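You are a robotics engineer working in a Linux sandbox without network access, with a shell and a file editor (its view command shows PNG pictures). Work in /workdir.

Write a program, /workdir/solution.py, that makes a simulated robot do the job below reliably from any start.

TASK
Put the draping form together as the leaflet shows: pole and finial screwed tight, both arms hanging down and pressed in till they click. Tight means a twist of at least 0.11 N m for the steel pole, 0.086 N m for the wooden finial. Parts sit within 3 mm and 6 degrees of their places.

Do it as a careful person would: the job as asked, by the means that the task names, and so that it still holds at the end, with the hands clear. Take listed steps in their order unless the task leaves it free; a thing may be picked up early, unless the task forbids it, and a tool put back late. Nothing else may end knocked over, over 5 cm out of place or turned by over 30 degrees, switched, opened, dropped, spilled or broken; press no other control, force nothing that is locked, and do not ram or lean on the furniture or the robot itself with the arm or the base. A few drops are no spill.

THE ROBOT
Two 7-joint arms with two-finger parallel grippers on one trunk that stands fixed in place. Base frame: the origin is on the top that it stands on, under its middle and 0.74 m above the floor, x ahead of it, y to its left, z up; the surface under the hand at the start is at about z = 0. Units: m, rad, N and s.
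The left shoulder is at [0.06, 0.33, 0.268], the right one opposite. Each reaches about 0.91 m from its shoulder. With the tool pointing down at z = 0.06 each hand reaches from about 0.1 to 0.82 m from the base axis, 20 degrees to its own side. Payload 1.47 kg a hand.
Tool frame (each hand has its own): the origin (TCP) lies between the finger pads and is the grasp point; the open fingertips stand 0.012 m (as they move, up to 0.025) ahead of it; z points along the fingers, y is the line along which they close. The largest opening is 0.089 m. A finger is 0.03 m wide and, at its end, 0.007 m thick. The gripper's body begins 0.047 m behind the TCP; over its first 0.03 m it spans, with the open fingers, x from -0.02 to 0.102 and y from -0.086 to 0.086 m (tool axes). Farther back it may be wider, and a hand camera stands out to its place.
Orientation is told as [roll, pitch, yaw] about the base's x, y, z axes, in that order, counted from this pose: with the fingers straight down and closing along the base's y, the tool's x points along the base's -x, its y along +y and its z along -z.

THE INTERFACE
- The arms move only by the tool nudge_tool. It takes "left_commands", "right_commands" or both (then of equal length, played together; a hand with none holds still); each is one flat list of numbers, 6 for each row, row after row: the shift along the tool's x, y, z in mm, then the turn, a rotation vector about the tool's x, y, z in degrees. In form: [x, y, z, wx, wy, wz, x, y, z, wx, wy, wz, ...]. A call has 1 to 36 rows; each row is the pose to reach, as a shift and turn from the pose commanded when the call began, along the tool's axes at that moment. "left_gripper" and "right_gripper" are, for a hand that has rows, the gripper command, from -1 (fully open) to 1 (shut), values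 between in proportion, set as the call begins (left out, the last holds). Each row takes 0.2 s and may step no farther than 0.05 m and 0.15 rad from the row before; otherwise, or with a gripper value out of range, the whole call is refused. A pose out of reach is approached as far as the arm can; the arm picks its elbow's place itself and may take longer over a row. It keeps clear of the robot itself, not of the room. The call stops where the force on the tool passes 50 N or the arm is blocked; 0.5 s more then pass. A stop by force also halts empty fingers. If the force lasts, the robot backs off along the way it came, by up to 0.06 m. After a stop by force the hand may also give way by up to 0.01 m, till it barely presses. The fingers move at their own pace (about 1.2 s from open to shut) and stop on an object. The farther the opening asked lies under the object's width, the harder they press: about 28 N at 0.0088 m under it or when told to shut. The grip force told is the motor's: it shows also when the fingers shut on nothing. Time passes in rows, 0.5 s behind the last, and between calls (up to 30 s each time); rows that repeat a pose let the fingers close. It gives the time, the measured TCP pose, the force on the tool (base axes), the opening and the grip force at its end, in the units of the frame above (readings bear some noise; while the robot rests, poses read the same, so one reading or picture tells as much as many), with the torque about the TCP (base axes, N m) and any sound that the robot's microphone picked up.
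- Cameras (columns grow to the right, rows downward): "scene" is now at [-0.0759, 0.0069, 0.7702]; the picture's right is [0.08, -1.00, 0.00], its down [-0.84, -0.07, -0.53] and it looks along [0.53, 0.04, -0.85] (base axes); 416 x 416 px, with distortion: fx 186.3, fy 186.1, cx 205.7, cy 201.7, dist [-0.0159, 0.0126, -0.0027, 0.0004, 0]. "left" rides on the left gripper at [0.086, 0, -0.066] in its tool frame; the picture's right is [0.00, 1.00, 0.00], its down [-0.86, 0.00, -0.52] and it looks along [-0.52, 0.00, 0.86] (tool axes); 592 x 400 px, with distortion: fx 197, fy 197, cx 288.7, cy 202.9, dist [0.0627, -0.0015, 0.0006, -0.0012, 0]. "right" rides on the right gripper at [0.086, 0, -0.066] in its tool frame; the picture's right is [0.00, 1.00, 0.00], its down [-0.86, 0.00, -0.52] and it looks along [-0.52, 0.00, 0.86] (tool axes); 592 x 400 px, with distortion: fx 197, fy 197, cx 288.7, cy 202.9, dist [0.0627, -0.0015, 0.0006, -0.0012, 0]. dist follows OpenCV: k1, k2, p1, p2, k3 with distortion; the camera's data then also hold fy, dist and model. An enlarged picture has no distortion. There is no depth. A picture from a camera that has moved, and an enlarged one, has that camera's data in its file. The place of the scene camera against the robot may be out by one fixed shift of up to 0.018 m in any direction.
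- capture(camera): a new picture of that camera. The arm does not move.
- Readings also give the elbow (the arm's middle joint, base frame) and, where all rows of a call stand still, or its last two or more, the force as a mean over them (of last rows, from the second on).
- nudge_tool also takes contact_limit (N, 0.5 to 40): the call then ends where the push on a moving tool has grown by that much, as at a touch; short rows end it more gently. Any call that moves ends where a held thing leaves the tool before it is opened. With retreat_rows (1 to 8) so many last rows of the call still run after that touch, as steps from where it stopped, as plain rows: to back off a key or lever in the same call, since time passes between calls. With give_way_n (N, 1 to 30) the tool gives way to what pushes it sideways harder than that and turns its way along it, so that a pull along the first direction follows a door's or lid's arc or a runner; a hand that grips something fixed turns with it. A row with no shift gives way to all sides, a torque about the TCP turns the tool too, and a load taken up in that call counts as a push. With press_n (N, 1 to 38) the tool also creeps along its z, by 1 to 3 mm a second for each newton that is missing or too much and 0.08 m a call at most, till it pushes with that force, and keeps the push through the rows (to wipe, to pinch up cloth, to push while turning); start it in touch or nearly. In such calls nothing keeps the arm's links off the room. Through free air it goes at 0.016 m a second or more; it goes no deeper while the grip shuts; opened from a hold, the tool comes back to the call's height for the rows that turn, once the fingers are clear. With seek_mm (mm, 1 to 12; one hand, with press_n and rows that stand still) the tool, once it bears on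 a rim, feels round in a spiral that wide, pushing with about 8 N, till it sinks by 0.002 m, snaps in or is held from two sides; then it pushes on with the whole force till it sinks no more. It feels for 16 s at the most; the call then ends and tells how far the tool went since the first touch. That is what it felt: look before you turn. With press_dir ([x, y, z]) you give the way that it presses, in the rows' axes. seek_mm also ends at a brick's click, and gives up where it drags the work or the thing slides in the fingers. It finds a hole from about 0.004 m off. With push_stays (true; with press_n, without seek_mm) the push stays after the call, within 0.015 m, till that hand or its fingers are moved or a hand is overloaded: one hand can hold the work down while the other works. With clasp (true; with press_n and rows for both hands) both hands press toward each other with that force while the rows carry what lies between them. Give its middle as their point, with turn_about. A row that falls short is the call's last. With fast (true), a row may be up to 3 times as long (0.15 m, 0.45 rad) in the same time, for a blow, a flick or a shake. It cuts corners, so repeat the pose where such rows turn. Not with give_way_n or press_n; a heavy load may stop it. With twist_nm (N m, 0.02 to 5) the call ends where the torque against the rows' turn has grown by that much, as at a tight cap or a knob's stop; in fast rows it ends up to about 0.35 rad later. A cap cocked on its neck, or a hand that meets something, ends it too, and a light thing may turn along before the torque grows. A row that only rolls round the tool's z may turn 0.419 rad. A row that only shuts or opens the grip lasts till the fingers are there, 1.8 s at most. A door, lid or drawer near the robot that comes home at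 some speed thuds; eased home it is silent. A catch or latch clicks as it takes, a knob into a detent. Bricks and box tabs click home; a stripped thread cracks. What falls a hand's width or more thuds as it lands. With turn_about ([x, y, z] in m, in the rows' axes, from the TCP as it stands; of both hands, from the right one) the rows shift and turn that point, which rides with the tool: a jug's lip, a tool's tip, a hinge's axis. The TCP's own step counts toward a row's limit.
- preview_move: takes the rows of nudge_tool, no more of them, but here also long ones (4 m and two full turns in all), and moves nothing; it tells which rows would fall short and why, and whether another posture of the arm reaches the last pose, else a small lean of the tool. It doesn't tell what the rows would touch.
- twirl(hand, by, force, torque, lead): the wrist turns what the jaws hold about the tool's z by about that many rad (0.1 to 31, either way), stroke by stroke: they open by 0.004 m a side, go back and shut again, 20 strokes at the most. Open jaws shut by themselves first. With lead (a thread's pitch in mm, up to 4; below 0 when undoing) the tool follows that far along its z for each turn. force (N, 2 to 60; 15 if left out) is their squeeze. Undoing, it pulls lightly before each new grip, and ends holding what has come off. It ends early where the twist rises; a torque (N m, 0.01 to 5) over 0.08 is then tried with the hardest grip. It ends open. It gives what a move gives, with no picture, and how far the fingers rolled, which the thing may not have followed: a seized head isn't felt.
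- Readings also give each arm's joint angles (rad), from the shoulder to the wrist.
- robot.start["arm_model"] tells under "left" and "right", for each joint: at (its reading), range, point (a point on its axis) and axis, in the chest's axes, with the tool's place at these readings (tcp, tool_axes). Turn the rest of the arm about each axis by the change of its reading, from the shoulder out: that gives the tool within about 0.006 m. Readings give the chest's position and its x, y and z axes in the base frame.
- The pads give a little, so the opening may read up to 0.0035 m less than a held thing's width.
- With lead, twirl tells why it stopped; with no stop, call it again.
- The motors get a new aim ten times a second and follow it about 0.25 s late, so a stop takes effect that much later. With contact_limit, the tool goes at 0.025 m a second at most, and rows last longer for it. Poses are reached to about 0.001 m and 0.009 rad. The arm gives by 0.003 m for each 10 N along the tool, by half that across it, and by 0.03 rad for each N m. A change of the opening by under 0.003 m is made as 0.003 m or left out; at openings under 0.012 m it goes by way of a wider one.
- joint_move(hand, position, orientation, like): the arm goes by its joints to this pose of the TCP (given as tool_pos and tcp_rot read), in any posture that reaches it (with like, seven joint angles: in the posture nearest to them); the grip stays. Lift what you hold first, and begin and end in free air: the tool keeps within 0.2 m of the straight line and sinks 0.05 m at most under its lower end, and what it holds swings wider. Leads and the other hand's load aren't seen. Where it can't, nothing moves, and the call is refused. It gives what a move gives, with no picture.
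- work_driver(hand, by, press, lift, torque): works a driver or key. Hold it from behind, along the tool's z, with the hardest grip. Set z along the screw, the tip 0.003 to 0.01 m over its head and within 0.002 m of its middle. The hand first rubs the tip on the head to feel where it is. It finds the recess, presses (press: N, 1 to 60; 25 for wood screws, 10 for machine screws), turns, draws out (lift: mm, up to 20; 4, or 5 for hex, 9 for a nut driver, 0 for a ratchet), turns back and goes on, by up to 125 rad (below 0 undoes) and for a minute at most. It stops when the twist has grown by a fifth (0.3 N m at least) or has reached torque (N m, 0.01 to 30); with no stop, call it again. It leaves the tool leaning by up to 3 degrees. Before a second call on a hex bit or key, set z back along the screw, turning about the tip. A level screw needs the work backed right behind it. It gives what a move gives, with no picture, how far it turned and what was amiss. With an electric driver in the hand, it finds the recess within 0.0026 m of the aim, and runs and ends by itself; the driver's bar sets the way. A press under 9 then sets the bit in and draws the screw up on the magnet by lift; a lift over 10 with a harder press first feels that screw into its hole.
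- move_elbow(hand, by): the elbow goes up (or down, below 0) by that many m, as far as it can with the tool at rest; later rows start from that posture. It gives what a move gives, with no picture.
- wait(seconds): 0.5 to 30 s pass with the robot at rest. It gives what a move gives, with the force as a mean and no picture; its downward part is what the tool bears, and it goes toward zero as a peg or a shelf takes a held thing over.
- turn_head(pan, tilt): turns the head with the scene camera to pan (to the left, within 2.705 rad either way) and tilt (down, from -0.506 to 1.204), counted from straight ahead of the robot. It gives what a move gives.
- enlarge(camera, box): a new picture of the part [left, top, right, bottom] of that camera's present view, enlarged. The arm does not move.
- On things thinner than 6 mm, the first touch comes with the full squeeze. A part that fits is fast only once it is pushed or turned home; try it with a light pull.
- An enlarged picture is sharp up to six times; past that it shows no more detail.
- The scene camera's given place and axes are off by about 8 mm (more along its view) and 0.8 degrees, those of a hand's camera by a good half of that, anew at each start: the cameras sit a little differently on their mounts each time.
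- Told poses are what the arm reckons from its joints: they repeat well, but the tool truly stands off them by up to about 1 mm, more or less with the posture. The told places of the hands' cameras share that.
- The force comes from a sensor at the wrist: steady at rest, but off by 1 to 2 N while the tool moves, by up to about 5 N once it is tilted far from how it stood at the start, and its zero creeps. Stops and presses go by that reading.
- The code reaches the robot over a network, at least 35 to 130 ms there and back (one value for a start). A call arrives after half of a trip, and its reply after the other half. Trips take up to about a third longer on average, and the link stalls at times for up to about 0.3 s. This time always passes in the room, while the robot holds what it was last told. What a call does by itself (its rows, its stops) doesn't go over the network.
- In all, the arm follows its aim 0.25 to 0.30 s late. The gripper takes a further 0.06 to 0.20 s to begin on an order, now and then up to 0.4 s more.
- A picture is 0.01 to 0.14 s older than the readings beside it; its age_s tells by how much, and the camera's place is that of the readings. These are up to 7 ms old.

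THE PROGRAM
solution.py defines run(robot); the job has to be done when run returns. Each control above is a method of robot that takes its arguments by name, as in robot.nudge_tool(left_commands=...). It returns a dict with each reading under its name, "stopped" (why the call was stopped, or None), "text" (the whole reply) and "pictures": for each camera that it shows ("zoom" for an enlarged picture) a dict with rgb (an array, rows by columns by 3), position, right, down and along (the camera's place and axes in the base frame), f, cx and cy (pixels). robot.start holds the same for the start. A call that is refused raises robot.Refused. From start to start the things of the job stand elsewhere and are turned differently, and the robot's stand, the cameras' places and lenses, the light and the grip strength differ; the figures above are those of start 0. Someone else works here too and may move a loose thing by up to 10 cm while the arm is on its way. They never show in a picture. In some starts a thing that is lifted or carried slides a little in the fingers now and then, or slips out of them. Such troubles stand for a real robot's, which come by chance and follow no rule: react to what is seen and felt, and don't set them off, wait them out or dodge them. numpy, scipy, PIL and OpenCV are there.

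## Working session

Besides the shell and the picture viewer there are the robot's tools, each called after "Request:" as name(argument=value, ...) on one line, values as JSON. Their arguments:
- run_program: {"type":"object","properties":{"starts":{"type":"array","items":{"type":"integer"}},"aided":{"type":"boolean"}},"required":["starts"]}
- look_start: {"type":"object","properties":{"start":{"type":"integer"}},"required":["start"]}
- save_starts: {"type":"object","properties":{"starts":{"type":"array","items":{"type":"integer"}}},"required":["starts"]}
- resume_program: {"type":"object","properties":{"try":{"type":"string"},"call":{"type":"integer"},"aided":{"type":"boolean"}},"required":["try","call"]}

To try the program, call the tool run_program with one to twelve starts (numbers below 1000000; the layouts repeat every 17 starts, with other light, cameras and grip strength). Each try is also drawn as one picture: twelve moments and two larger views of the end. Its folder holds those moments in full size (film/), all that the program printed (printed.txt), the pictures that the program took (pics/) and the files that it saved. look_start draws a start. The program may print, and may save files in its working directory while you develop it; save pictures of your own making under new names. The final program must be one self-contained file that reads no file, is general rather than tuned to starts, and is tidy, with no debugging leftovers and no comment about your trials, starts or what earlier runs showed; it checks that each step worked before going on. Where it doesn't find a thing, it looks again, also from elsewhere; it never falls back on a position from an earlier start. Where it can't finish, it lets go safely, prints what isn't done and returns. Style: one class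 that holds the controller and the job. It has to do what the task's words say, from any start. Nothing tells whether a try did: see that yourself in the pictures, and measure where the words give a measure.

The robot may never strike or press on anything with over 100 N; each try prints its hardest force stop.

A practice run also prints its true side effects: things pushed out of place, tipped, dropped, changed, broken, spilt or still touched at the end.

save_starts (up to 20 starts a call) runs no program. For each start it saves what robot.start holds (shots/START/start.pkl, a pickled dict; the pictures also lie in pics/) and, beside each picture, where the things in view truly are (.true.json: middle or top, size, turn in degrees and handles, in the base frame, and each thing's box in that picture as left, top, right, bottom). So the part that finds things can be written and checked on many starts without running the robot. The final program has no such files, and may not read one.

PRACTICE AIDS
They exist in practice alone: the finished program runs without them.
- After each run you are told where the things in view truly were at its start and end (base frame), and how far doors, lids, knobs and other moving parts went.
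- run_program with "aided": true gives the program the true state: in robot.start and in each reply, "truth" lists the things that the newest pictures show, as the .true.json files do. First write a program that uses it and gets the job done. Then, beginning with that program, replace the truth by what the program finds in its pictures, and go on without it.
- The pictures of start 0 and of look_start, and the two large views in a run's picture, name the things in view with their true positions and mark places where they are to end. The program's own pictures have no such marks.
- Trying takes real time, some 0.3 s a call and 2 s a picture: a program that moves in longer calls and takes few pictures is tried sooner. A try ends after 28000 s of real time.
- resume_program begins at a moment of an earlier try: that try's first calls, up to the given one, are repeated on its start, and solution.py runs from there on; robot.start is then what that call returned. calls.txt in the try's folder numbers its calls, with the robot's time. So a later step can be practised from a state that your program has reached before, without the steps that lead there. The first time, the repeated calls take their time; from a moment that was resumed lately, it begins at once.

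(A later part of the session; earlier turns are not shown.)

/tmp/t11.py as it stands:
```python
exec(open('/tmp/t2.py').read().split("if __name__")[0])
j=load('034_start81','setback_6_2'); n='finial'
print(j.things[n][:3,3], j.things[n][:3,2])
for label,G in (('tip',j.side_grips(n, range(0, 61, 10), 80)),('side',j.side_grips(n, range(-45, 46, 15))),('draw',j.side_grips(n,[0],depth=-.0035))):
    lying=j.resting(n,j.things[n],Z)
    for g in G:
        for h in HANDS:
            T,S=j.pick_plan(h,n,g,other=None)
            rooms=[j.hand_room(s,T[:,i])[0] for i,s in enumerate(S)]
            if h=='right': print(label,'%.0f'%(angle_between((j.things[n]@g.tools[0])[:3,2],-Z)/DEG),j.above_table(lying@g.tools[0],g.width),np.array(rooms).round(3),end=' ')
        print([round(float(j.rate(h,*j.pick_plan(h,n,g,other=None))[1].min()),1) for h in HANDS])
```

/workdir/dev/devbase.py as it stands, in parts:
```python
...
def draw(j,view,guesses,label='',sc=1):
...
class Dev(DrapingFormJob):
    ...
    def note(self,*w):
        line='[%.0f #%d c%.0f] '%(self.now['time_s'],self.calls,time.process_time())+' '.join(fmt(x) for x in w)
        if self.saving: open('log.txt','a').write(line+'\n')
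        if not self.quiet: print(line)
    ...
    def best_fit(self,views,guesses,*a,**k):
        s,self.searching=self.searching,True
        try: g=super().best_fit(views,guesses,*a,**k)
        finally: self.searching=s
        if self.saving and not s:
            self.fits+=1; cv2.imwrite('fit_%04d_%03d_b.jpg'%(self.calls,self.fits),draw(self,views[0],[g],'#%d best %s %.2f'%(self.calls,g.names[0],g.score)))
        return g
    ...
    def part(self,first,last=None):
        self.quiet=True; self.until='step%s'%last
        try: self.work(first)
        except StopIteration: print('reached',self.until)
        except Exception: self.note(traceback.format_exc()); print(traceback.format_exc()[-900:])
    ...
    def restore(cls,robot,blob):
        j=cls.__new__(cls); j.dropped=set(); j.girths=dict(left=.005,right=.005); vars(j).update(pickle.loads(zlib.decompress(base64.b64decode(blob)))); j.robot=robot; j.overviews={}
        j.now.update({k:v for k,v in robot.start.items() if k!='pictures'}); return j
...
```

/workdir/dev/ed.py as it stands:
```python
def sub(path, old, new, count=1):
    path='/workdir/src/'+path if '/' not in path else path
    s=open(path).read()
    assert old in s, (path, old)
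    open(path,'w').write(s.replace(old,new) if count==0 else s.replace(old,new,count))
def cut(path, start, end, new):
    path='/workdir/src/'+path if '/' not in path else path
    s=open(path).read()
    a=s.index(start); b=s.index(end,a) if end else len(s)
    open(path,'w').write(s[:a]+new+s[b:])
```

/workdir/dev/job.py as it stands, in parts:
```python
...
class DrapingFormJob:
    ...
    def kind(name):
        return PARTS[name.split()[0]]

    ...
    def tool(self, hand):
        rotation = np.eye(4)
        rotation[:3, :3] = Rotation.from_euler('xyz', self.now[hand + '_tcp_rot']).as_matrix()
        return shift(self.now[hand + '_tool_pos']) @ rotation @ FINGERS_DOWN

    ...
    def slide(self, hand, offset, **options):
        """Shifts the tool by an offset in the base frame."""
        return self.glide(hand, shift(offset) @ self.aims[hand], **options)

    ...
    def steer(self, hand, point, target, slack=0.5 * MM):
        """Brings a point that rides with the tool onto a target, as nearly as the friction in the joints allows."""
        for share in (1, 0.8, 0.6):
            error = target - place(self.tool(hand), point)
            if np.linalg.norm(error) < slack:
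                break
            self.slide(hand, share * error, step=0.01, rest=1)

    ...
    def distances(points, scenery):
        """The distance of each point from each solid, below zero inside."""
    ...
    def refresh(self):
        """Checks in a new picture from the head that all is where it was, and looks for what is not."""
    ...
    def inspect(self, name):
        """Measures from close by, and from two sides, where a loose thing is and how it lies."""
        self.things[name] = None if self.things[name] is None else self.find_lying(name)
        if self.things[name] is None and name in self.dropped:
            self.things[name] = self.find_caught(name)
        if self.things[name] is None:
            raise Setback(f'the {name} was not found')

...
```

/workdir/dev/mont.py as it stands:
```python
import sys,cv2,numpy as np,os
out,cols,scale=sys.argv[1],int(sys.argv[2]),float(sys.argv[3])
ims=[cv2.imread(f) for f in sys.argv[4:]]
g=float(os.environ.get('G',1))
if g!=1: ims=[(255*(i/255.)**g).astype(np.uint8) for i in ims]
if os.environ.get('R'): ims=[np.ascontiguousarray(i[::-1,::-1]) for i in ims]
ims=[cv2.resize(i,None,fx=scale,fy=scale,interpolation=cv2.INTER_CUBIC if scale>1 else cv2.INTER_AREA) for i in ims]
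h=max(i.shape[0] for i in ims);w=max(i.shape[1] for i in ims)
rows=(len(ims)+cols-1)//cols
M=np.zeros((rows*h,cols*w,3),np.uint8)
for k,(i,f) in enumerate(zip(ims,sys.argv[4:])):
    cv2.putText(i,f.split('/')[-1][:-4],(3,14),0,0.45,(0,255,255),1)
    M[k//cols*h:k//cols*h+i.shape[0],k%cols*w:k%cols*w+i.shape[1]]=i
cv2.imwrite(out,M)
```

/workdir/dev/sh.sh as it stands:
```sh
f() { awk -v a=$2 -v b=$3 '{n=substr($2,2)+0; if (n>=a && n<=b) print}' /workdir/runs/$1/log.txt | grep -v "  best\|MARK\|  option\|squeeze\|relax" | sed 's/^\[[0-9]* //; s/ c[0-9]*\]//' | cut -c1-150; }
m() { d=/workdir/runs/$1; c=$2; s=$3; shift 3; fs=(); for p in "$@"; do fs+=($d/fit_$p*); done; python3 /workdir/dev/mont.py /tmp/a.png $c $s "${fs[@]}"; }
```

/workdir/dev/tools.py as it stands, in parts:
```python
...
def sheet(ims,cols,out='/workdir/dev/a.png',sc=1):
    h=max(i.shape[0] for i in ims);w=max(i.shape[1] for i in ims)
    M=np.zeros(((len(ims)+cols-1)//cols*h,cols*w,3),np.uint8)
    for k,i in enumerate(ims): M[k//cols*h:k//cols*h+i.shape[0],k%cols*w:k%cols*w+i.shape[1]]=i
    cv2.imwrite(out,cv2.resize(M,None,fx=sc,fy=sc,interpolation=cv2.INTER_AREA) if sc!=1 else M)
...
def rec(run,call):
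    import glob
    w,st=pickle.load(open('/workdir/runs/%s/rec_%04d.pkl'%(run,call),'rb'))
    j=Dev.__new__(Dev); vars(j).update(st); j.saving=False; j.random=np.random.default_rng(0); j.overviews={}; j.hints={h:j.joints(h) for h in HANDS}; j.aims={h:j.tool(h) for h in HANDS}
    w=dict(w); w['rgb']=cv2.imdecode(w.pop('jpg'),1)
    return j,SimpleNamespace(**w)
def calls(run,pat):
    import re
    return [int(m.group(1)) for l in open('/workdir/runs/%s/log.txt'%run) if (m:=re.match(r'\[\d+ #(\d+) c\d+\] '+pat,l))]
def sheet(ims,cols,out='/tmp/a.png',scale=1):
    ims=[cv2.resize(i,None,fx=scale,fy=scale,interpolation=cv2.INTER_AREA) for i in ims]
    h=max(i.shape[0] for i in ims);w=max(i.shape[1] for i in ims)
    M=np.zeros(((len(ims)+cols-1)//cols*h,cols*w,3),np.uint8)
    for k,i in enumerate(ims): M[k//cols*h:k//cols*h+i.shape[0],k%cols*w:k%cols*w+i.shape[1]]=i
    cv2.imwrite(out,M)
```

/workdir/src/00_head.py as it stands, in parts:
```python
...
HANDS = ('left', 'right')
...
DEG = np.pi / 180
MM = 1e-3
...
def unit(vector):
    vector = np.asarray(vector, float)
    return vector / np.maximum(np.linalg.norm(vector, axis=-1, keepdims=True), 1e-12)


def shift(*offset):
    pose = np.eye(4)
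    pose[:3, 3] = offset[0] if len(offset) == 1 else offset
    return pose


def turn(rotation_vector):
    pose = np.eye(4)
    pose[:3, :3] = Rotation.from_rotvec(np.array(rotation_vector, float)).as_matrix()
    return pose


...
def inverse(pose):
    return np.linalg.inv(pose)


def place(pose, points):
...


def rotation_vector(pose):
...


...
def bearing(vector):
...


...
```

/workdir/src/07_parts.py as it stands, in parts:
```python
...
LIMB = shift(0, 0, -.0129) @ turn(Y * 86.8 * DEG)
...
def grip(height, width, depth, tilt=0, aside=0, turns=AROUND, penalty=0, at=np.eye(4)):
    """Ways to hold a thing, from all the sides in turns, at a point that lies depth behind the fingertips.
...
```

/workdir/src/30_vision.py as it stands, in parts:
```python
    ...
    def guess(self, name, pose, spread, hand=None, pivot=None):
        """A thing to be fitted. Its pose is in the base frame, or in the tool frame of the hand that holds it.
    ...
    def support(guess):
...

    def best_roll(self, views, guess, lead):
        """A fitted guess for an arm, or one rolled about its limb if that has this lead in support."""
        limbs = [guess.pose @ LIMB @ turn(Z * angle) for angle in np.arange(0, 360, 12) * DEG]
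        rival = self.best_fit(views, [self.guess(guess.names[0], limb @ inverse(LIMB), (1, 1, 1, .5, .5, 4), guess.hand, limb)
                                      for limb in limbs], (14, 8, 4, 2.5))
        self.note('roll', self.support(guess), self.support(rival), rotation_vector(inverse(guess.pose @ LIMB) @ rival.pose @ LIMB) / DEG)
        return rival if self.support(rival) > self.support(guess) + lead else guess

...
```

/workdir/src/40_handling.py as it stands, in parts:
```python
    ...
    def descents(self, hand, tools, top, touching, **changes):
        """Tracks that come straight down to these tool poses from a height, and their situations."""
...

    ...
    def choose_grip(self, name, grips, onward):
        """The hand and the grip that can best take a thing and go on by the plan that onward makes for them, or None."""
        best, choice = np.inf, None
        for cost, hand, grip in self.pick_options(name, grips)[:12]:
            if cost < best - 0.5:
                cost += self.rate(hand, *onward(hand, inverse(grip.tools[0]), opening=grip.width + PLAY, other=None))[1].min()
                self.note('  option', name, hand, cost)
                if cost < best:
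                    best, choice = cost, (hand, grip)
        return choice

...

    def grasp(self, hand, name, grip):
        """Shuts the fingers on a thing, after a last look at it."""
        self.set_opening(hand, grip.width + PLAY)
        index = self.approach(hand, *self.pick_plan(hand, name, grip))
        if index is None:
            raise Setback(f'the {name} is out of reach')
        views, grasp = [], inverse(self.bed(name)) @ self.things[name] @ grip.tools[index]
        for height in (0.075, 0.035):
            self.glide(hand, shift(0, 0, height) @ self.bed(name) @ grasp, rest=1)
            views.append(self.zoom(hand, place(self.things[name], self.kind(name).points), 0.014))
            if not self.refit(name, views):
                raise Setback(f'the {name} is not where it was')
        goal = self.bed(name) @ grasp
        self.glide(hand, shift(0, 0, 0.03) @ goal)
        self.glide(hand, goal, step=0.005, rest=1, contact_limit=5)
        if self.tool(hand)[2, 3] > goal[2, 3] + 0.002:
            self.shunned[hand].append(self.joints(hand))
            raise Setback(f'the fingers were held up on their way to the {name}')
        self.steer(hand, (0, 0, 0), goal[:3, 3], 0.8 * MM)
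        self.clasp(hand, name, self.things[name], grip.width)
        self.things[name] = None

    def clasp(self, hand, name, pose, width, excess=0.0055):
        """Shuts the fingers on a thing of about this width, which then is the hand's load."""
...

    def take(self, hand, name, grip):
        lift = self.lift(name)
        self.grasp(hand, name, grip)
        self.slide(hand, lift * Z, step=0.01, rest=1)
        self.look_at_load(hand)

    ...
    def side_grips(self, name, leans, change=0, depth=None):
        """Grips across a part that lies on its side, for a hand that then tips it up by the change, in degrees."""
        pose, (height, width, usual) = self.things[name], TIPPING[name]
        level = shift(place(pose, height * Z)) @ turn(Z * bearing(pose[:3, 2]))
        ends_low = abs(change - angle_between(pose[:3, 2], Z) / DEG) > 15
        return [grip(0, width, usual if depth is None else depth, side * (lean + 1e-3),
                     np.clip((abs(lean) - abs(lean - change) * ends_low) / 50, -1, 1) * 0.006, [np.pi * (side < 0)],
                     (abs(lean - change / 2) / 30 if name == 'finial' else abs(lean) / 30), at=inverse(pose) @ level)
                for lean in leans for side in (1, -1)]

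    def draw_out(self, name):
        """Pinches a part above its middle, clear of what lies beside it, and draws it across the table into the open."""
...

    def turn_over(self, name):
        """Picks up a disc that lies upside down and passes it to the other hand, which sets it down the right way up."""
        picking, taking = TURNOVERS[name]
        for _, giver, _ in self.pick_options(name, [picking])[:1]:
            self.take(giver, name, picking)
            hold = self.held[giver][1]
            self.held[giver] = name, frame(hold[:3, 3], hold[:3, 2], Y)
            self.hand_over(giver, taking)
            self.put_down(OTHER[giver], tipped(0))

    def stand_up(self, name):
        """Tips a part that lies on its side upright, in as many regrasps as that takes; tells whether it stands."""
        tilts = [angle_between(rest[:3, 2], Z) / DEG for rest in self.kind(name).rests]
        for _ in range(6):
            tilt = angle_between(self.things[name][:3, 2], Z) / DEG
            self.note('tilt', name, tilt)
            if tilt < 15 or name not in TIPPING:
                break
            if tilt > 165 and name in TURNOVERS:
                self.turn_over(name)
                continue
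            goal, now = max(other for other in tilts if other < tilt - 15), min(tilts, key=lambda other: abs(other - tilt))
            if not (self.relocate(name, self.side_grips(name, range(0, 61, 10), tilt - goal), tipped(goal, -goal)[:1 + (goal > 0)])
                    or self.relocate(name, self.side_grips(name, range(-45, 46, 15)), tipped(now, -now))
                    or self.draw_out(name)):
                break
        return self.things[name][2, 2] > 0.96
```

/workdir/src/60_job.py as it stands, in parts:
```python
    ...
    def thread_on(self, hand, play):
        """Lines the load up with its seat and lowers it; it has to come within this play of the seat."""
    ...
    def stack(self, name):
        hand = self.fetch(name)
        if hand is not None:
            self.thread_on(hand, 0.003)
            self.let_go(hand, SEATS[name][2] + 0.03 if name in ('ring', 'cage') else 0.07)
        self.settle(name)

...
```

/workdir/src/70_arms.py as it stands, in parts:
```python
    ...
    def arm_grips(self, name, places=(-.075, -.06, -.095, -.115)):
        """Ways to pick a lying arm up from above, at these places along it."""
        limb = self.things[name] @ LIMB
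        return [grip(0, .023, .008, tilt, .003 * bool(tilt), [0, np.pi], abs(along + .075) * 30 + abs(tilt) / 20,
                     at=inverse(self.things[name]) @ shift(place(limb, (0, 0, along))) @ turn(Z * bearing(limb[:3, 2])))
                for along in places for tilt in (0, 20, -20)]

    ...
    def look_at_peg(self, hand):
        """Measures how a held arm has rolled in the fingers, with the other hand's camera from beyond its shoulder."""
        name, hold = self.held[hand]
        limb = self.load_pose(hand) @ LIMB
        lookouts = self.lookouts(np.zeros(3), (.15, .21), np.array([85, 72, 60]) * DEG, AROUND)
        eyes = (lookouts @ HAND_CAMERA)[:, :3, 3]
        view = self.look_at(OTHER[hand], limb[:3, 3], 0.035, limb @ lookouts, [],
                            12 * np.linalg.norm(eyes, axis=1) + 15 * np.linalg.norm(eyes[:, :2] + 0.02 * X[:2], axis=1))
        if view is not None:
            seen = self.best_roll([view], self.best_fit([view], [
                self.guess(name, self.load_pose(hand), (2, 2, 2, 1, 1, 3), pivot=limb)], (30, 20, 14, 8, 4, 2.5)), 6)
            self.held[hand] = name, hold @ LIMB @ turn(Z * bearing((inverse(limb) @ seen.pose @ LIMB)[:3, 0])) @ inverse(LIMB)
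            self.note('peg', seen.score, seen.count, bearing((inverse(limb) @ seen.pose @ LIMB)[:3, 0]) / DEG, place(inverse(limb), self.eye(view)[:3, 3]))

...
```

```bash
cd /workdir; python3 - <<'E'
exec(open('/workdir/dev/ed.py').read())
sub('40_handling.py','''    def grasp(self, hand, name, grip):
        """Shuts the fingers on a thing, after a last look at it."""''','''    def straddle(self, hand, name, grip):
        """Puts the open fingers round a thing, after a last look at it."""''')
sub('40_handling.py','''        self.steer(hand, (0, 0, 0), goal[:3, 3], 0.8 * MM)
        self.clasp(hand, name, self.things[name], grip.width)
        self.things[name] = None
''','''        self.steer(hand, (0, 0, 0), goal[:3, 3], 0.8 * MM)
''')
sub('40_handling.py','''        self.grasp(hand, name, grip)
        self.slide(hand, lift''','''        self.straddle(hand, name, grip)
        self.clasp(hand, name, self.things[name], grip.width)
        self.things[name] = None
        self.slide(hand, lift''')
cut('40_handling.py','        return [grip(0, width, usual if depth','    def turn_over','''        grips = []
        for lean in leans:
            aside = np.clip((abs(lean) - abs(lean - change) * ends_low) / 50, -1, 1) * 0.006
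            penalty = abs(lean - change / 2 * (name == 'finial')) / 30
            grips += [grip(0, width, usual if depth is None else depth, side * (lean + 1e-3), offset, [np.pi * (side < 0)],
                           penalty + 150 * abs(offset - aside), at=inverse(pose) @ level)
                      for side in (1, -1) for offset in (aside, -0.01, 0.01)]
        return grips

    def rake_out(self, name):
        """Straddles a part above its middle, clear of what lies beside it, and rolls it across the table into the open."""
        middle, scenery = place(self.things[name], self.kind(name).middle), self.scenery({name: None})
        ways = np.outer((0.04, -0.04), unit(np.cross(self.things[name][:3, 2], Z)))
        rooms = self.distances(middle + ways[:, None] * np.array([.25, .5, 1])[:, None], scenery)
        way = ways[rooms[..., scenery.names != 'table'].min(axis=2).sum(axis=1).argmax()]
        choice = self.choose_grip(name, self.side_grips(name, [0], depth=-0.0035), lambda hand, hold, **changes: self.descents(
            hand, [shift(way) @ self.things[name] @ inverse(hold)], 0.06, [name], load=None, **changes))
        if choice is not None:
            self.straddle(choice[0], name, choice[1])
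            self.slide(choice[0], way, step=0.005, rest=3, contact_limit=5)
            self.slide(choice[0], 0.075 * Z, rest=1)
            self.things[name] = shift(0.8 * way) @ self.things[name]
            self.inspect(name)
        return choice is not None

''')
sub('40_handling.py','self.draw_out(name)','self.rake_out(name)')
sub('60_job.py','self.thread_on(hand, 0.003)','self.thread_on(hand, 0.006)')
E
python3 dev/build.py dev/devbase.py dev/e8.py; python3 /tmp/t11.py | grep -v "inf, inf"; sed -n '/MARK step1/,/#291 /p' runs/034_start86/log.txt | cut -c1-170 | grep -v "MARK" | head -70
```

```text
[0.2861 0.1829 0.0093] [-0.1402  0.9731  0.183 ]
tip 0 True [0.02  0.028 0.002] [5.2, 2.3]
tip 0 True [0.039 0.031 0.002] [7.4, 1.8]
tip 10 True [0.035 0.031 0.002] [9.4, 2.6]
tip 10 True [0.039 0.031 0.002] [8.6, 1.9]
tip 20 True [0.039 0.032 0.002] [7.1, 2.7]
tip 20 True [0.039 0.032 0.002] [6.5, 2.0]
tip 30 True [0.039 0.032 0.001] [7.2, 4.1]
tip 30 True [0.039 0.032 0.001] [6.7, 3.5]
tip 40 True [0.039 0.032 0.   ] [7.0, inf]
side 15 False [0.007 0.018 0.003] [3.9, 4.5]
side 15 False [0.02  0.029 0.003] [3.9, 2.1]
side 0 True [0.02  0.028 0.002] [5.1, 2.2]
side 0 True [0.039 0.031 0.002] [6.5, 1.8]
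side 15 True [0.039 0.032 0.002] [7.2, 2.6]
side 15 True [0.039 0.032 0.002] [7.1, 2.0]
side 30 True [0.039 0.032 0.001] [6.6, 4.2]
side 30 True [0.039 0.032 0.001] [7.3, 3.5]
draw 0 True [0.028 0.031 0.002] [5.0, 2.3]
draw 0 True [0.031 0.031 0.002] [5.3, 2.4]
draw 0 True [0.026 0.028 0.006] [4.4, 1.8]
draw 0 True [0.047 0.038 0.002] [6.0, 1.8]
draw 0 True [0.047 0.031 0.002] [inf, 1.9]
draw 0 True [0.042 0.04  0.006] [inf, 1.3]
[271 #182 c60]   best left 48 48 0.7568 [0.07 -0.69 -0.51 1.68 -0.36 2.05 1.84]
[277 #188 c60] refresh 0.9455 55 [0.2056 0.489 0.0066] []
[277 #188 c61]   best left 432 325 2.542 [0.20 -0.61 -0.51 2.38 -0.15 1.52 0.61]
[283 #191 c63]   best left 432 331 3.581 [0.31 -0.69 0.05 2.50 -0.13 1.52 -0.69]
[288 #194 c63] inspected pole [0.9387 0.9387 0] 0.8781 [0.246 0.3609 0.0155] [0.00 0.00 1.00]
[288 #194 c63] tilt pole 0
[288 #194 c64]   option pole left 7.516
[291 #195 c64] SETBACK screwing the pole on the pole is out of reach
[291 #195 c64]   best left 48 48 0.4308 [0.10 -0.70 -0.52 1.68 -0.37 2.06 -0.50]
[293 #200 c65] refresh 0.9636 55 [0.0546 0.6232 0.0084] []
[293 #200 c66]   best left 432 334 2.536 [0.20 -0.61 -0.51 2.38 -0.15 1.52 0.61]
[298 #203 c68]   best left 432 337 3.572 [0.31 -0.69 0.04 2.50 -0.13 1.52 -0.69]
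[303 #206 c68] inspected pole [0.9087 0.9087 0] 0.873 [0.2461 0.3609 0.0155] [0.00 0.00 1.00]
[303 #206 c68] tilt pole 0
[303 #206 c68] SETBACK screwing the pole on the pole was out of reach
[303 #206 c69]   best left 48 48 0.4393 [-0.04 -0.65 -0.48 1.69 -0.32 2.03 -0.58]
[306 #211 c69] refresh 0.9636 55 [0.1945 0.5079 0.0072] []
[306 #211 c70]   best left 432 339 2.538 [-0.07 -0.63 -0.38 2.43 -0.07 1.50 0.70]
[312 #214 c72]   best left 432 335 3.016 [0.26 -0.69 0.09 2.50 -0.11 1.51 -0.71]
[318 #217 c72] inspected pole [0.9504 0.9504 0] 0.9282 [0.246 0.361 0.0155] [0.00 0.00 1.00]
[318 #217 c72] tilt pole 0
[318 #217 c73]   option pole left 7.311
[320 #218 c73]   best left 24 15 6.925 [-2.53 1.22 2.73 2.62 -0.39 1.70 -1.88]
[327 #223 c74] close look pole 0.9228 0.9228 191 [0.6053 -0.179 -0.206]
[328 #225 c74] close look pole 0.9055 0.8994 407 [0.0003 0.0881 -0.039]
[333 #228 c74] closed pole 0.0096 27.9 [-0.3 -0.2 0.1]
[335 #230 c74] load pole 0.8642 154 [0.3364 -0.3127 -0.8617] [-0.2742 0.1015 0.0058]
[335 #230 c75]   best left 72 72 1.394 [0.21 0.57 0.90 1.41 -0.45 1.37 -1.95]
[344 #236 c75] load pole 0.8878 124 [-1.94 0.96 3.30] [-0.0816 -0.5371 0.0012]
[348 #238 c75] set down pole -0.4286 [-0.10 -0.30 -1.50] [0.0028 -0.005 1]
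[350 #241 c76] close look pole 0.654 0.654 205 [-0.5435 -0.273 -0.1586]
[350 #241 c76] SETBACK screwing the pole on the pole was out of reach
[350 #241 c76]   best left 48 48 0.8221 [-0.08 -0.64 -0.46 1.69 -0.30 2.02 -2.17]
[354 #247 c76] refresh 0.9455 55 [0.1351 0.3888 0.0079] []
[354 #247 c77]   best right 390 240 2.776 [0.02 0.05 0.49 1.86 -0.03 1.21 -0.00]
[360 #251 c79]   best right 388 242 3.386 [-0.09 -0.63 0.39 2.55 0.41 1.01 2.42]
[367 #255 c80] inspected pole [0.8892 0.4352 0.4305 0.1562 0.8847 0.2719 0] 0.8346 [0.4508 -0.1189 -0.0006] [0.00 0.00 1.00]
[367 #255 c80] tilt pole 0
[367 #255 c80]   option pole right 3.523
[367 #255 c80]   option pole left 3.933
[370 #256 c81]   best right 24 24 2.097 [-0.11 -0.13 0.58 2.05 0.08 1.20 2.27]
[373 #259 c81] close look pole 0.9075 0.9075 211 [-0.2281 -0.3035 0.369]
[374 #261 c81] close look pole 0.7274 0.5429 415 [-0.0437 -0.0658 0.094]
[379 #264 c81] closed pole 0.01 27.5 [0 0 0.3]
[381 #266 c81] load pole 0.9035 136 [0.0856 -0.8571 0.2293] [-0.0358 0.1783 0.0082]
[381 #266 c81]   best right 24 23 1.115 [0.55 0.11 0.58 1.81 -0.06 1.24 2.21]
[384 #269 c82] load pole 0.8664 136 [1.01 0.72 0.01] [-0.1334 0.114 -0]
[389 #275 c82] line up pole 0.8868 293 [-0.0903 0.1732 0.2226] 0.9981 513 [0.1676 -0.6979 -0.4671]
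[394 #281 c82] line up pole 0.878 301 [-0.5451 0.0215 0.6932] 0.986 497 [-0.3604 0.0017 0.0493]
[400 #286 c82] lowered pole True 2.911 [0 0.1 -0.5] [0 0] [0.2679 -0.4574]
[466 #287 c82] twirl None 16.23 0.1481
[492 #288 c82] twirl the twist at the wrist rose to the torque asked for 2.356 -0.3879
[495 #291 c83] form 0.8724 341 [0.8408 0.5494 -0.0178]
[1696 #1039 c243]   best left 48 48 0.6407 [-0.46 -0.55 -0.30 1.70 -0.17 1.97 0.78]
[1701 #1040 c243]   best right 48 32 0.73 [-0.14 -0.62 -0.45 1.69 -0.28 2.01 -2.20]
[1707 #1047 c243] refresh 0.7574 266 [1.26 -0.95 0.05] []
[1707 #1047 c244]   best right 432 161 3.027 [0.41 -0.46 -0.98 2.58 0.09 1.50 -2.51]
[1712 #1050 c246]   best right 432 170 5.68 [0.44 -0.60 0.34 2.56 0.06 1.36 -0.62]
[1719 #1054 c248] inspected arm 2 [0.6409 0.6072 0.495 0.4588 0.6831 0.5731 0.5077 0.5226 0] 0.5602 [0.2892 -0.2864 0.0245] [0.1117 -0.482 0.869]
[1719 #1054 c254]   spin right 2.449 2.88 1
[1719 #1054 c256]   spin left -1.912 None None
[1732 #1055 c257]   best right 48 32 0.5937 [-0.14 -0.62 -0.45 1.69 -0.28 2.01 -0.63]
[1735 #1057 c258]   best left 24 17 1.702 [0.09 -0.41 0.40 1.56 0.18 1.97 -0.10]
[1740 #1060 c261] upper 0.8287 391 [-0.4328 -0.6037 -0.0474] [-0.02 0.28 -2.78]
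[1755 #1063 c262] spun 165 [-3.00 -0.60 2.60] [0.02 0.08 0]
[1759 #1066 c265] upper 0.7851 395 [-2.29 -4.05 0.10] [-0.5517 0.0888 0.5393]
[1764 #1067 c266]   best right 48 25 1.457 [0.29 -0.64 -0.48 1.69 -0.31 2.02 -1.81]
[1766 #1068 c266]   best left 2 1 1.531 [1.43 0.71 -0.13 1.39 0.10 1.04 1.43]
[1773 #1073 c266] close look arm 2 0.8156 0.8156 190 [1.29 1.72 0.64]
[1775 #1075 c267] close look arm 2 0.8109 0.8104 385 [-0.0121 0.013 -0.0113]
```

```bash
cd /workdir; sed -i 's/self.pick_options(name, grips)\[:12\]/self.pick_options(name, grips)[:24]/' src/40_handling.py; cat dev/x2.py dev/e8.py dev/build.py; grep "MARK step5" runs/034_start81/log.txt; cat > dev/x4.py <<'E'
def run(robot):
    j=Dev.restore(robot,STATE); j.quiet=False; j.stage=6
    j.refresh(); j.inspect('finial'); j.note('raked',j.rake_out('finial'), j.things['finial'][:3,3], j.things['finial'][:3,2]); j.part(6,6)
E
python3 dev/build.py dev/devbase.py runs/034_start81/state_step5.pkl dev/x4.py; ls runs | tail -3; head -3 runs/034_start81/calls.txt
```

```text
def run(robot):
    j=Dev.restore(robot,STATE); j.dropped={'plate'}; j.part(8,8)
def run(robot):
    j=Dev(robot); j.quiet=True
    try: j.work()
    except Exception: j.note(traceback.format_exc()); print(traceback.format_exc()[-900:]); j.mark('crash')
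import sys,glob,base64,zlib
parts=[open(f).read() for f in sorted(glob.glob('/workdir/src/*.py'))]
s=''.join(parts)
open('/workdir/dev/job.py','w').write(s)
for f in sys.argv[1:]:
    s+='\n\n'+('STATE=%r\n'%base64.b64encode(zlib.compress(open(f,'rb').read())) if f.endswith('.pkl') else open(f).read())
open('/workdir/solution.py','w').write(s)
compile(s,'solution.py','exec')
[460 #293 c57] MARK step5
034_start84
034_start86
034_start91
1 0.1 s capture
2 2.5 s nudge_tool
3 4.0 s nudge_tool
```

Request:
resume_program(try="034_start81", call=293)

```text
start 81: the program ran to its end; ended at 561 s after 75 calls; force stops 0; side effects: none; picture: runs/035_start81/film.png
truly, at the start (base frame, m): cast iron foot middle [0.204, 0.064, 0.022], turned 147.0 degrees; ring pincushion middle [0.431, -0.018, 0.012], turned -178.0 degrees; skirt cage middle [0.419, 0.403, 0.039], turned -87.0 degrees; linen torso middle [0.416, -0.205, 0.131], turned 125.0 degrees; neck plate middle [0.421, 0.065, 0.005], turned 19.0 degrees; steel pole middle [0.275, 0.304, 0.119], turned -125.0 degrees; padded arm middle [0.075, -0.181, 0.016], turned 28.0 degrees; padded arm middle [0.185, -0.205, 0.016], turned 56.0 degrees; draping form leaflet middle [0.677, 0.15, 0.133], turned -114.0 degrees; peg block middle [0.258, 0.28, 0.015], turned -125.0 degrees
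truly, at the end (base frame, m): cast iron foot middle [0.204, 0.065, 0.022], turned 146.0 degrees; ring pincushion middle [0.204, 0.066, 0.058], turned -156.0 degrees; skirt cage middle [0.203, 0.065, 0.132], turned -120.0 degrees; linen torso middle [0.416, -0.205, 0.131], turned 125.0 degrees; neck plate middle [0.421, 0.065, 0.005], turned 19.0 degrees; steel pole middle [0.204, 0.065, 0.133], turned -168.0 degrees; wooden finial middle [0.451, 0.299, 0.021], turned 34.0 degrees; padded arm middle [0.075, -0.181, 0.016], turned 28.0 degrees; padded arm middle [0.185, -0.205, 0.016], turned 56.0 degrees; peg block middle [0.258, 0.28, 0.015], turned -124.0 degrees; draping form leaflet middle [0.677, 0.15, 0.133], turned -114.0 degrees
[460 #293 c1]   best left 48 48 0.5836 [-0.40 -0.56 -0.33 1.70 -0.19 1.97 0.03]
[464 #302 c1] refresh 0.8399 351 [0.563 -0.8842 -0.0085] []
[464 #302 c2]   best left 430 296 2.551 [-0.31 -0.29 0.70 2.62 0.24 1.01 -0.08]
[471 #306 c3]   best left 428 298 5.006 [-0.45 -0.76 -0.03 2.63 0.20 1.39 1.06]
[475 #309 c4] inspected finial [0.8198 0.3524 0.4485 0.3413 0.8129 0.5417 0.4272 0.3407 0] 0.7582 [0.2931 0.2093 0.0299] [-0.0591 0.7316 -0.6791]
[475 #309 c5]   option finial right 3.979
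[475 #309 c5]   option finial right 4.782
[479 #310 c5]   best left 48 48 0.4146 [-0.50 -0.55 -0.28 1.70 -0.16 1.97 0.77]
[481 #311 c5]   best right 1 1 2.667 [1.04 0.56 0.17 1.61 -0.10 0.98 -0.41]
[486 #315 c5] close look finial 0.8604 0.8604 216 [-1.19 0.45 -0.86]
[488 #317 c5] close look finial 0.8802 0.8351 387 [-0.10 -1.49 -1.75]
[495 #321 c6]   best right 48 30 0.9293 [-0.68 -0.53 -0.19 1.70 -0.10 1.95 -0.88]
[500 #323 c6]   best left 432 305 2.225 [0.36 -0.14 -0.07 2.54 0.07 0.97 0.24]
[505 #327 c8]   best left 432 306 3.875 [0.83 -0.37 -0.04 2.59 -0.26 1.05 -0.90]
[509 #330 c9] inspected finial [0.9254 0.3581 0.2583 0.2566 0.9249 0.305 0.3492 0] 0.84 [0.3428 0.217 0.0082] [-0.641 0.7422 0.1955]
[509 #330 c9] raked True [0.3428 0.217 0.0082] [-0.641 0.7422 0.1955]
reached step6
```

```bash
cd /workdir; grep "MARK step9" runs/034_start91/log.txt; cat > dev/x2.py <<'E'
def run(robot):
    j=Dev.restore(robot,STATE); j.part(10,11)
E
python3 dev/build.py dev/devbase.py runs/034_start91/state_step9.pkl dev/x2.py
```

```text
[1084 #664 c153] MARK step9
```

Request:
resume_program(try="034_start91", call=664)

```text
start 91: the program ran to its end; ended at 1531 s after 304 calls; force stops 0; side effects: none; picture: runs/036_start91/film.png
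truly, at the start (base frame, m): cast iron foot middle [0.176, 0.084, 0.022], turned -94.0 degrees; ring pincushion middle [0.377, 0.151, 0.012], turned -116.0 degrees; skirt cage middle [0.409, 0.381, 0.039], turned -135.0 degrees; linen torso middle [0.367, -0.108, 0.131], turned -105.0 degrees; neck plate middle [0.144, -0.045, 0.005], turned 148.0 degrees; steel pole middle [0.246, 0.294, 0.119], turned -137.0 degrees; wooden finial middle [0.187, 0.364, 0.013], turned -17.0 degrees; padded arm middle [0.112, -0.236, 0.016], turned 81.0 degrees; padded arm middle [0.185, -0.156, 0.016], turned 94.0 degrees; draping form leaflet middle [0.628, 0.2, 0.133], turned -114.0 degrees; peg block middle [0.224, 0.273, 0.015], turned -137.0 degrees
truly, at the end (base frame, m): cast iron foot middle [0.175, 0.084, 0.022], turned -94.0 degrees; ring pincushion middle [0.175, 0.084, 0.058], turned -119.0 degrees; skirt cage middle [0.176, 0.084, 0.132], turned 143.0 degrees; linen torso middle [0.172, 0.085, 0.302], turned -131.0 degrees; neck plate middle [0.169, 0.085, 0.42], turned 137.0 degrees; steel pole middle [0.175, 0.084, 0.133], turned -119.0 degrees; wooden finial middle [0.169, 0.085, 0.445], turned 16.0 degrees; padded arm middle [0.222, 0.142, 0.281], turned 139.0 degrees; padded arm middle [0.121, 0.03, 0.28], turned -41.0 degrees; peg block middle [0.224, 0.273, 0.015], turned -137.0 degrees; draping form leaflet middle [0.628, 0.2, 0.133], turned -114.0 degrees
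the second arm: no way was found to mount arm 2
reached step11
```

```bash
cd /workdir; source dev/sh.sh; f 036_start91 0 2000 | grep -v "inspected\|refresh\|close look\| upper"; grep -c . runs/036_start91/log.txt
```

```text
#684   spin right 2.718 1.309 0
#684   spin left 1.686 None None
#695 spun 75 [-0.40 -0.20 1.10] [0.03 0.23 0.02]
#712 closed arm 1 0.0239 28.2 [0.4 0 0.9]
#714 load arm 1 0.8419 172 [0.5755 -0.5639 0.1993] [-0.3844 0.466 -0.0527]
#715   hand over 44 [2.45 2.46 3.57 3.84]
#722 load arm 1 0.807 168 [0.91 3.42 0.61] [6.63 0.11 -0.02]
#725 roll 60.28 55.01 [0.0157 0.006 0.0852]
#725 peg 0.8441 122 0.5501 [-0.0126 0.0089 0.2079]
#727 REFUSED False [0.09 0.06 -0.34 2.32 1.40 2.20 -1.68] [0.13 0.34 -0.17 2.43 1.67 2.33 -2.22]
#727 REFUSED False [0.09 0.06 -0.34 2.32 1.40 2.20 -1.68] [0.13 0.34 -0.17 2.43 1.67 2.33 -2.22]
#727 REFUSED True [0.09 0.06 -0.34 2.32 1.40 2.20 -1.68] [0.13 0.34 -0.17 2.43 1.67 2.33 -2.22]
#733 taker sees 0.7912 141 [0.46 -0.49 -1.83]
#735 closed arm 1 0.0232 27.7 [0.20 0.70 -1.90]
#739 handed 0.8016 222 [0.74 -0.59 2.06] [-0.67 1.02 -0.50]
#743 load arm 1 0.7317 41 [0.3979 0.4411 0.329] [0.0088 -0.1674 -0.0156]
#756 line up 0.8025 101 0.7117 202 [0.7362 0.2292 0.0802] [3.11 0.63 -0.71]
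#763 roll 68.72 64.55 [0.033 -0.0874 0.0136]
#763 line up 0.7077 187 0.7029 380 [-0.0757 -0.1636 -0.3858] [-2.01 -1.68 0.71]
#769 entered [0 0] [-0.65 0.92 -4.12] [0.6476 0.4784 0.2542] [-0.20 0.20 -1.10]
#780 holding 51 None 0.0384 [1.60 -1.80 0.30]
#795 pressed True -1.146
#801 hangs 0.8666 158 [-0.14 1.17 -2.53] [0.00 -0.99 2.86]
#835 closed arm 2 0.0283 27.9 [0 -0.4 0.7]
#837 load arm 2 0.9383 153 [0.0134 -0.3585 0.2357] [-0.1496 -0.3085 0.1977]
#843 load arm 2 0.8633 151 [-0.4135 0.8738 -0.0296] [-1.25 0.09 -1.11]
#844 set down arm 2 -0.5348 [0 -0.5 0.4] [0.4644 -0.3289 0.8223]
#847 SETBACK the second arm no way was found to mount arm 2
#863   spin right 2.126 -3.142 1
#863   spin left 2.127 -1.571 1
#874 spun -90 [0.4 -0.7 0.5] [0.12 -0.07 0.02]
#889 closed arm 2 0.0232 28.1 [0.2 -0.3 -0.3]
#891 load arm 2 0.8962 174 [0.147 -0.7694 0.6835] [-0.5275 -0.1241 0.3131]
#892   hand over 60 [1.78 1.85 1.94 2.48]
#896 load arm 2 0.8194 169 [-0.8371 0.8497 0.3973] [0.3604 -0.5715 0.0586]
#899 roll 53.02 52.33 [-0.004 -0.0757 -0.1079]
#899 peg 0.7457 134 -1.948 [0.0058 0.0001 0.1515]
#903 taker sees 0.69 100 [-0.169 0.894 -0.1658]
#908 closed arm 2 0.0232 27.7 [2.10 -0.10 1.40]
#912 handed 0.8031 300 [0.0111 0.1754 0.3496] [-0.4605 -0.179 -0.1853]
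#917 load arm 2 0.6498 127 [5.02 -1.53 -1.66] [1.42 3.02 0.93]
#924 line up 0.761 91 0.6738 213 [-0.3232 0.1986 -0.2341] [3.56 -0.36 2.56]
#932 roll 71.71 66.41 [-0.0427 0.1206 0.0216]
#932 line up 0.6604 205 0.6744 405 [-0.1563 0.0133 0.2827] [1.30 -0.04 -0.33]
#938 entered [0 0] [-0.38 -0.54 -4.53] [0.691 0.4349 0.349] [1.80 0.80 0.60]
#947 holding 60 None 0.0384 [0.1 0 -0.1]
#959 pressed True -0.5211
#965 hangs 0.6922 104 [0.29 3.91 -0.40] [0.2202 -0.0985 -0.0234]
139
```

```bash
cd /workdir; python3 - <<'E'
exec(open('/workdir/dev/ed.py').read())
sub('70_arms.py','return [grip(0, .023, .008, tilt, .003 * bool(tilt)','return [grip(0, .027 + .055 * along, .008, tilt, .003 * bool(tilt)')
E
python3 dev/build.py dev/devbase.py dev/e8.py; cat > /tmp/t12.py <<'E'
exec(open('/workdir/dev/tools.py').read())
import sys
ims=[]
for run in sys.argv[1:]:
  for c in calls(run,'peg '):
    j,view=rec(run,c); j.dropped=set(); j.quiet=True
    hand=next(h for h in HANDS if j.held[h]); name,hold=j.held[hand]; out=[]
    for r in (0,8,-15,25,-35,60,180):
        pose=j.tool(hand)@hold@LIMB@turn(Z*r*DEG)@inverse(LIMB); limb=pose@LIMB
        seen = j.best_roll([view], j.best_fit([view], [j.guess(name, pose, (2, 2, 2, 1, 1, 3), pivot=limb)], (30, 20, 14, 8, 4, 2.5)), 6)
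        out.append('%d->%.0f(%.2f)'%(r,bearing((inverse(j.tool(hand)@hold@LIMB) @ seen.pose @ LIMB)[:3, 0])/DEG,seen.score))
    print(run,c,*out); ims.append(draw(j,view,[seen],run))
sheet(ims,4,scale=.7)
E
python3 /tmp/t12.py 036_start91
```

```text
036_start91 725 0->1(0.84) 8->1(0.84) -15->1(0.81) 25->1(0.80) -35->1(0.83) 60->1(0.80) 180->1(0.83)
036_start91 899 0->-2(0.76) 8->-2(0.72) -15->-2(0.71) 25->-13(0.71) -35->-2(0.73) 60->-2(0.64) 180->-13(0.69)
```

View /tmp/a.png

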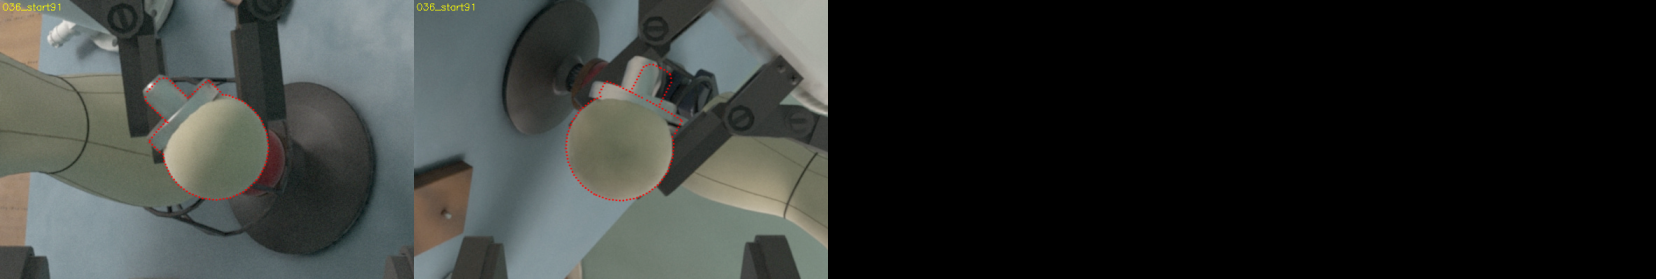

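```bash
cd /workdir; sed -i 's/for angle in np.arange(0, 360, 12) \* DEG\]/for angle in np.arange(0, 360, 6) * DEG]/' src/30_vision.py; python3 dev/build.py dev/devbase.py dev/e8.py; time python3 /tmp/t12.py 036_start91; cp -r src /tmp/src_037
```

```text
036_start91 725 0->1(0.84) 8->1(0.84) -15->1(0.82) 25->1(0.82) -35->1(0.84) 60->1(0.80) 180->1(0.84)
036_start91 899 0->-2(0.76) 8->-2(0.73) -15->-2(0.71) 25->-13(0.71) -35->-2(0.74) 60->-2(0.64) 180->-13(0.69)
real	0m31.175s
user	1m1.674s
sys	0m0.119s
```

```bash
cd /workdir; cat > /tmp/t13.py <<'E'
exec(open('/workdir/dev/tools.py').read())
j,view=rec('036_start91',899); j.dropped=set(); j.quiet=True
hand=next(h for h in HANDS if j.held[h]); name,hold=j.held[hand]; L0=j.tool(hand)@hold@LIMB; ims=[]
def rep(g): 
    d=inverse(L0)@g.pose@LIMB; return '%s %s sup %.0f'%((d[:3,3]/MM).round(1),(rotation_vector(d)/DEG).round(1),j.support(g))
for r in (0,25,60,180):
    pose=j.tool(hand)@hold@LIMB@turn(Z*r*DEG)@inverse(LIMB); limb=pose@LIMB
    g=j.best_fit([view], [j.guess(name, pose, (2, 2, 2, 1, 1, 3), pivot=limb)], (30, 20, 14, 8, 4, 2.5)); s=j.best_roll([view],g,6); s2=j.best_roll([view],s,0)
    print(r,rep(g),'|',rep(s),'|',rep(s2)); ims.append(draw(j,view,[s],str(r)))
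sheet(ims,4,scale=.7)
E
python3 /tmp/t13.py
```

```text
0 [1.9 0.4 1.5] [-0.  -0.3 -2. ] sup 55 | [1.9 0.4 1.5] [-0.  -0.3 -2. ] sup 55 | [1.9 0.4 1.5] [-0.  -0.3 -2. ] sup 55
25 [ 2.3  0.4 -2.1] [-0.   0.  22.5] sup 36 | [ 2.4  0.4 -2.7] [ -0.    0.  -13.3] sup 47 | [ 2.4  0.4 -2.9] [ -0.   -0.  -13.1] sup 49
60 [2.1 0.4 0.1] [-0.   0.1 55.9] sup 16 | [1.9 0.4 0.8] [-0.1  0.  -2.2] sup 39 | [1.9 0.4 1.2] [-0.1 -0.  -2.1] sup 44
180 [ 2.2  0.4 -1.2] [  0.    0.  179.4] sup -4 | [ 2.3  0.4 -1.7] [ -0.    0.  -13.1] sup 45 | [ 2.3  0.4 -1.7] [ -0.    0.  -13.1] sup 45
```

```bash
cd /workdir; sed -i 's/self.guess(name, self.load_pose(hand), (2, 2, 2, 1, 1, 3), pivot=limb)/self.guess(name, self.load_pose(hand), (2, 2, .3, 1, 1, 3), pivot=limb)/' src/70_arms.py; sed -i 's/(2, 2, 2, 1, 1, 3)/(2, 2, .3, 1, 1, 3)/' /tmp/t12.py; python3 dev/build.py dev/devbase.py dev/e8.py; python3 /tmp/t12.py 036_start91; rm -rf /tmp/src_037; cp -r src /tmp/src_037
```

```text
036_start91 725 0->1(0.85) 8->1(0.84) -15->1(0.83) 25->1(0.82) -35->1(0.85) 60->1(0.81) 180->1(0.85)
036_start91 899 0->-2(0.60) 8->-2(0.62) -15->-2(0.62) 25->-2(0.62) -35->-2(0.60) 60->-2(0.67) 180->-2(0.61)
```

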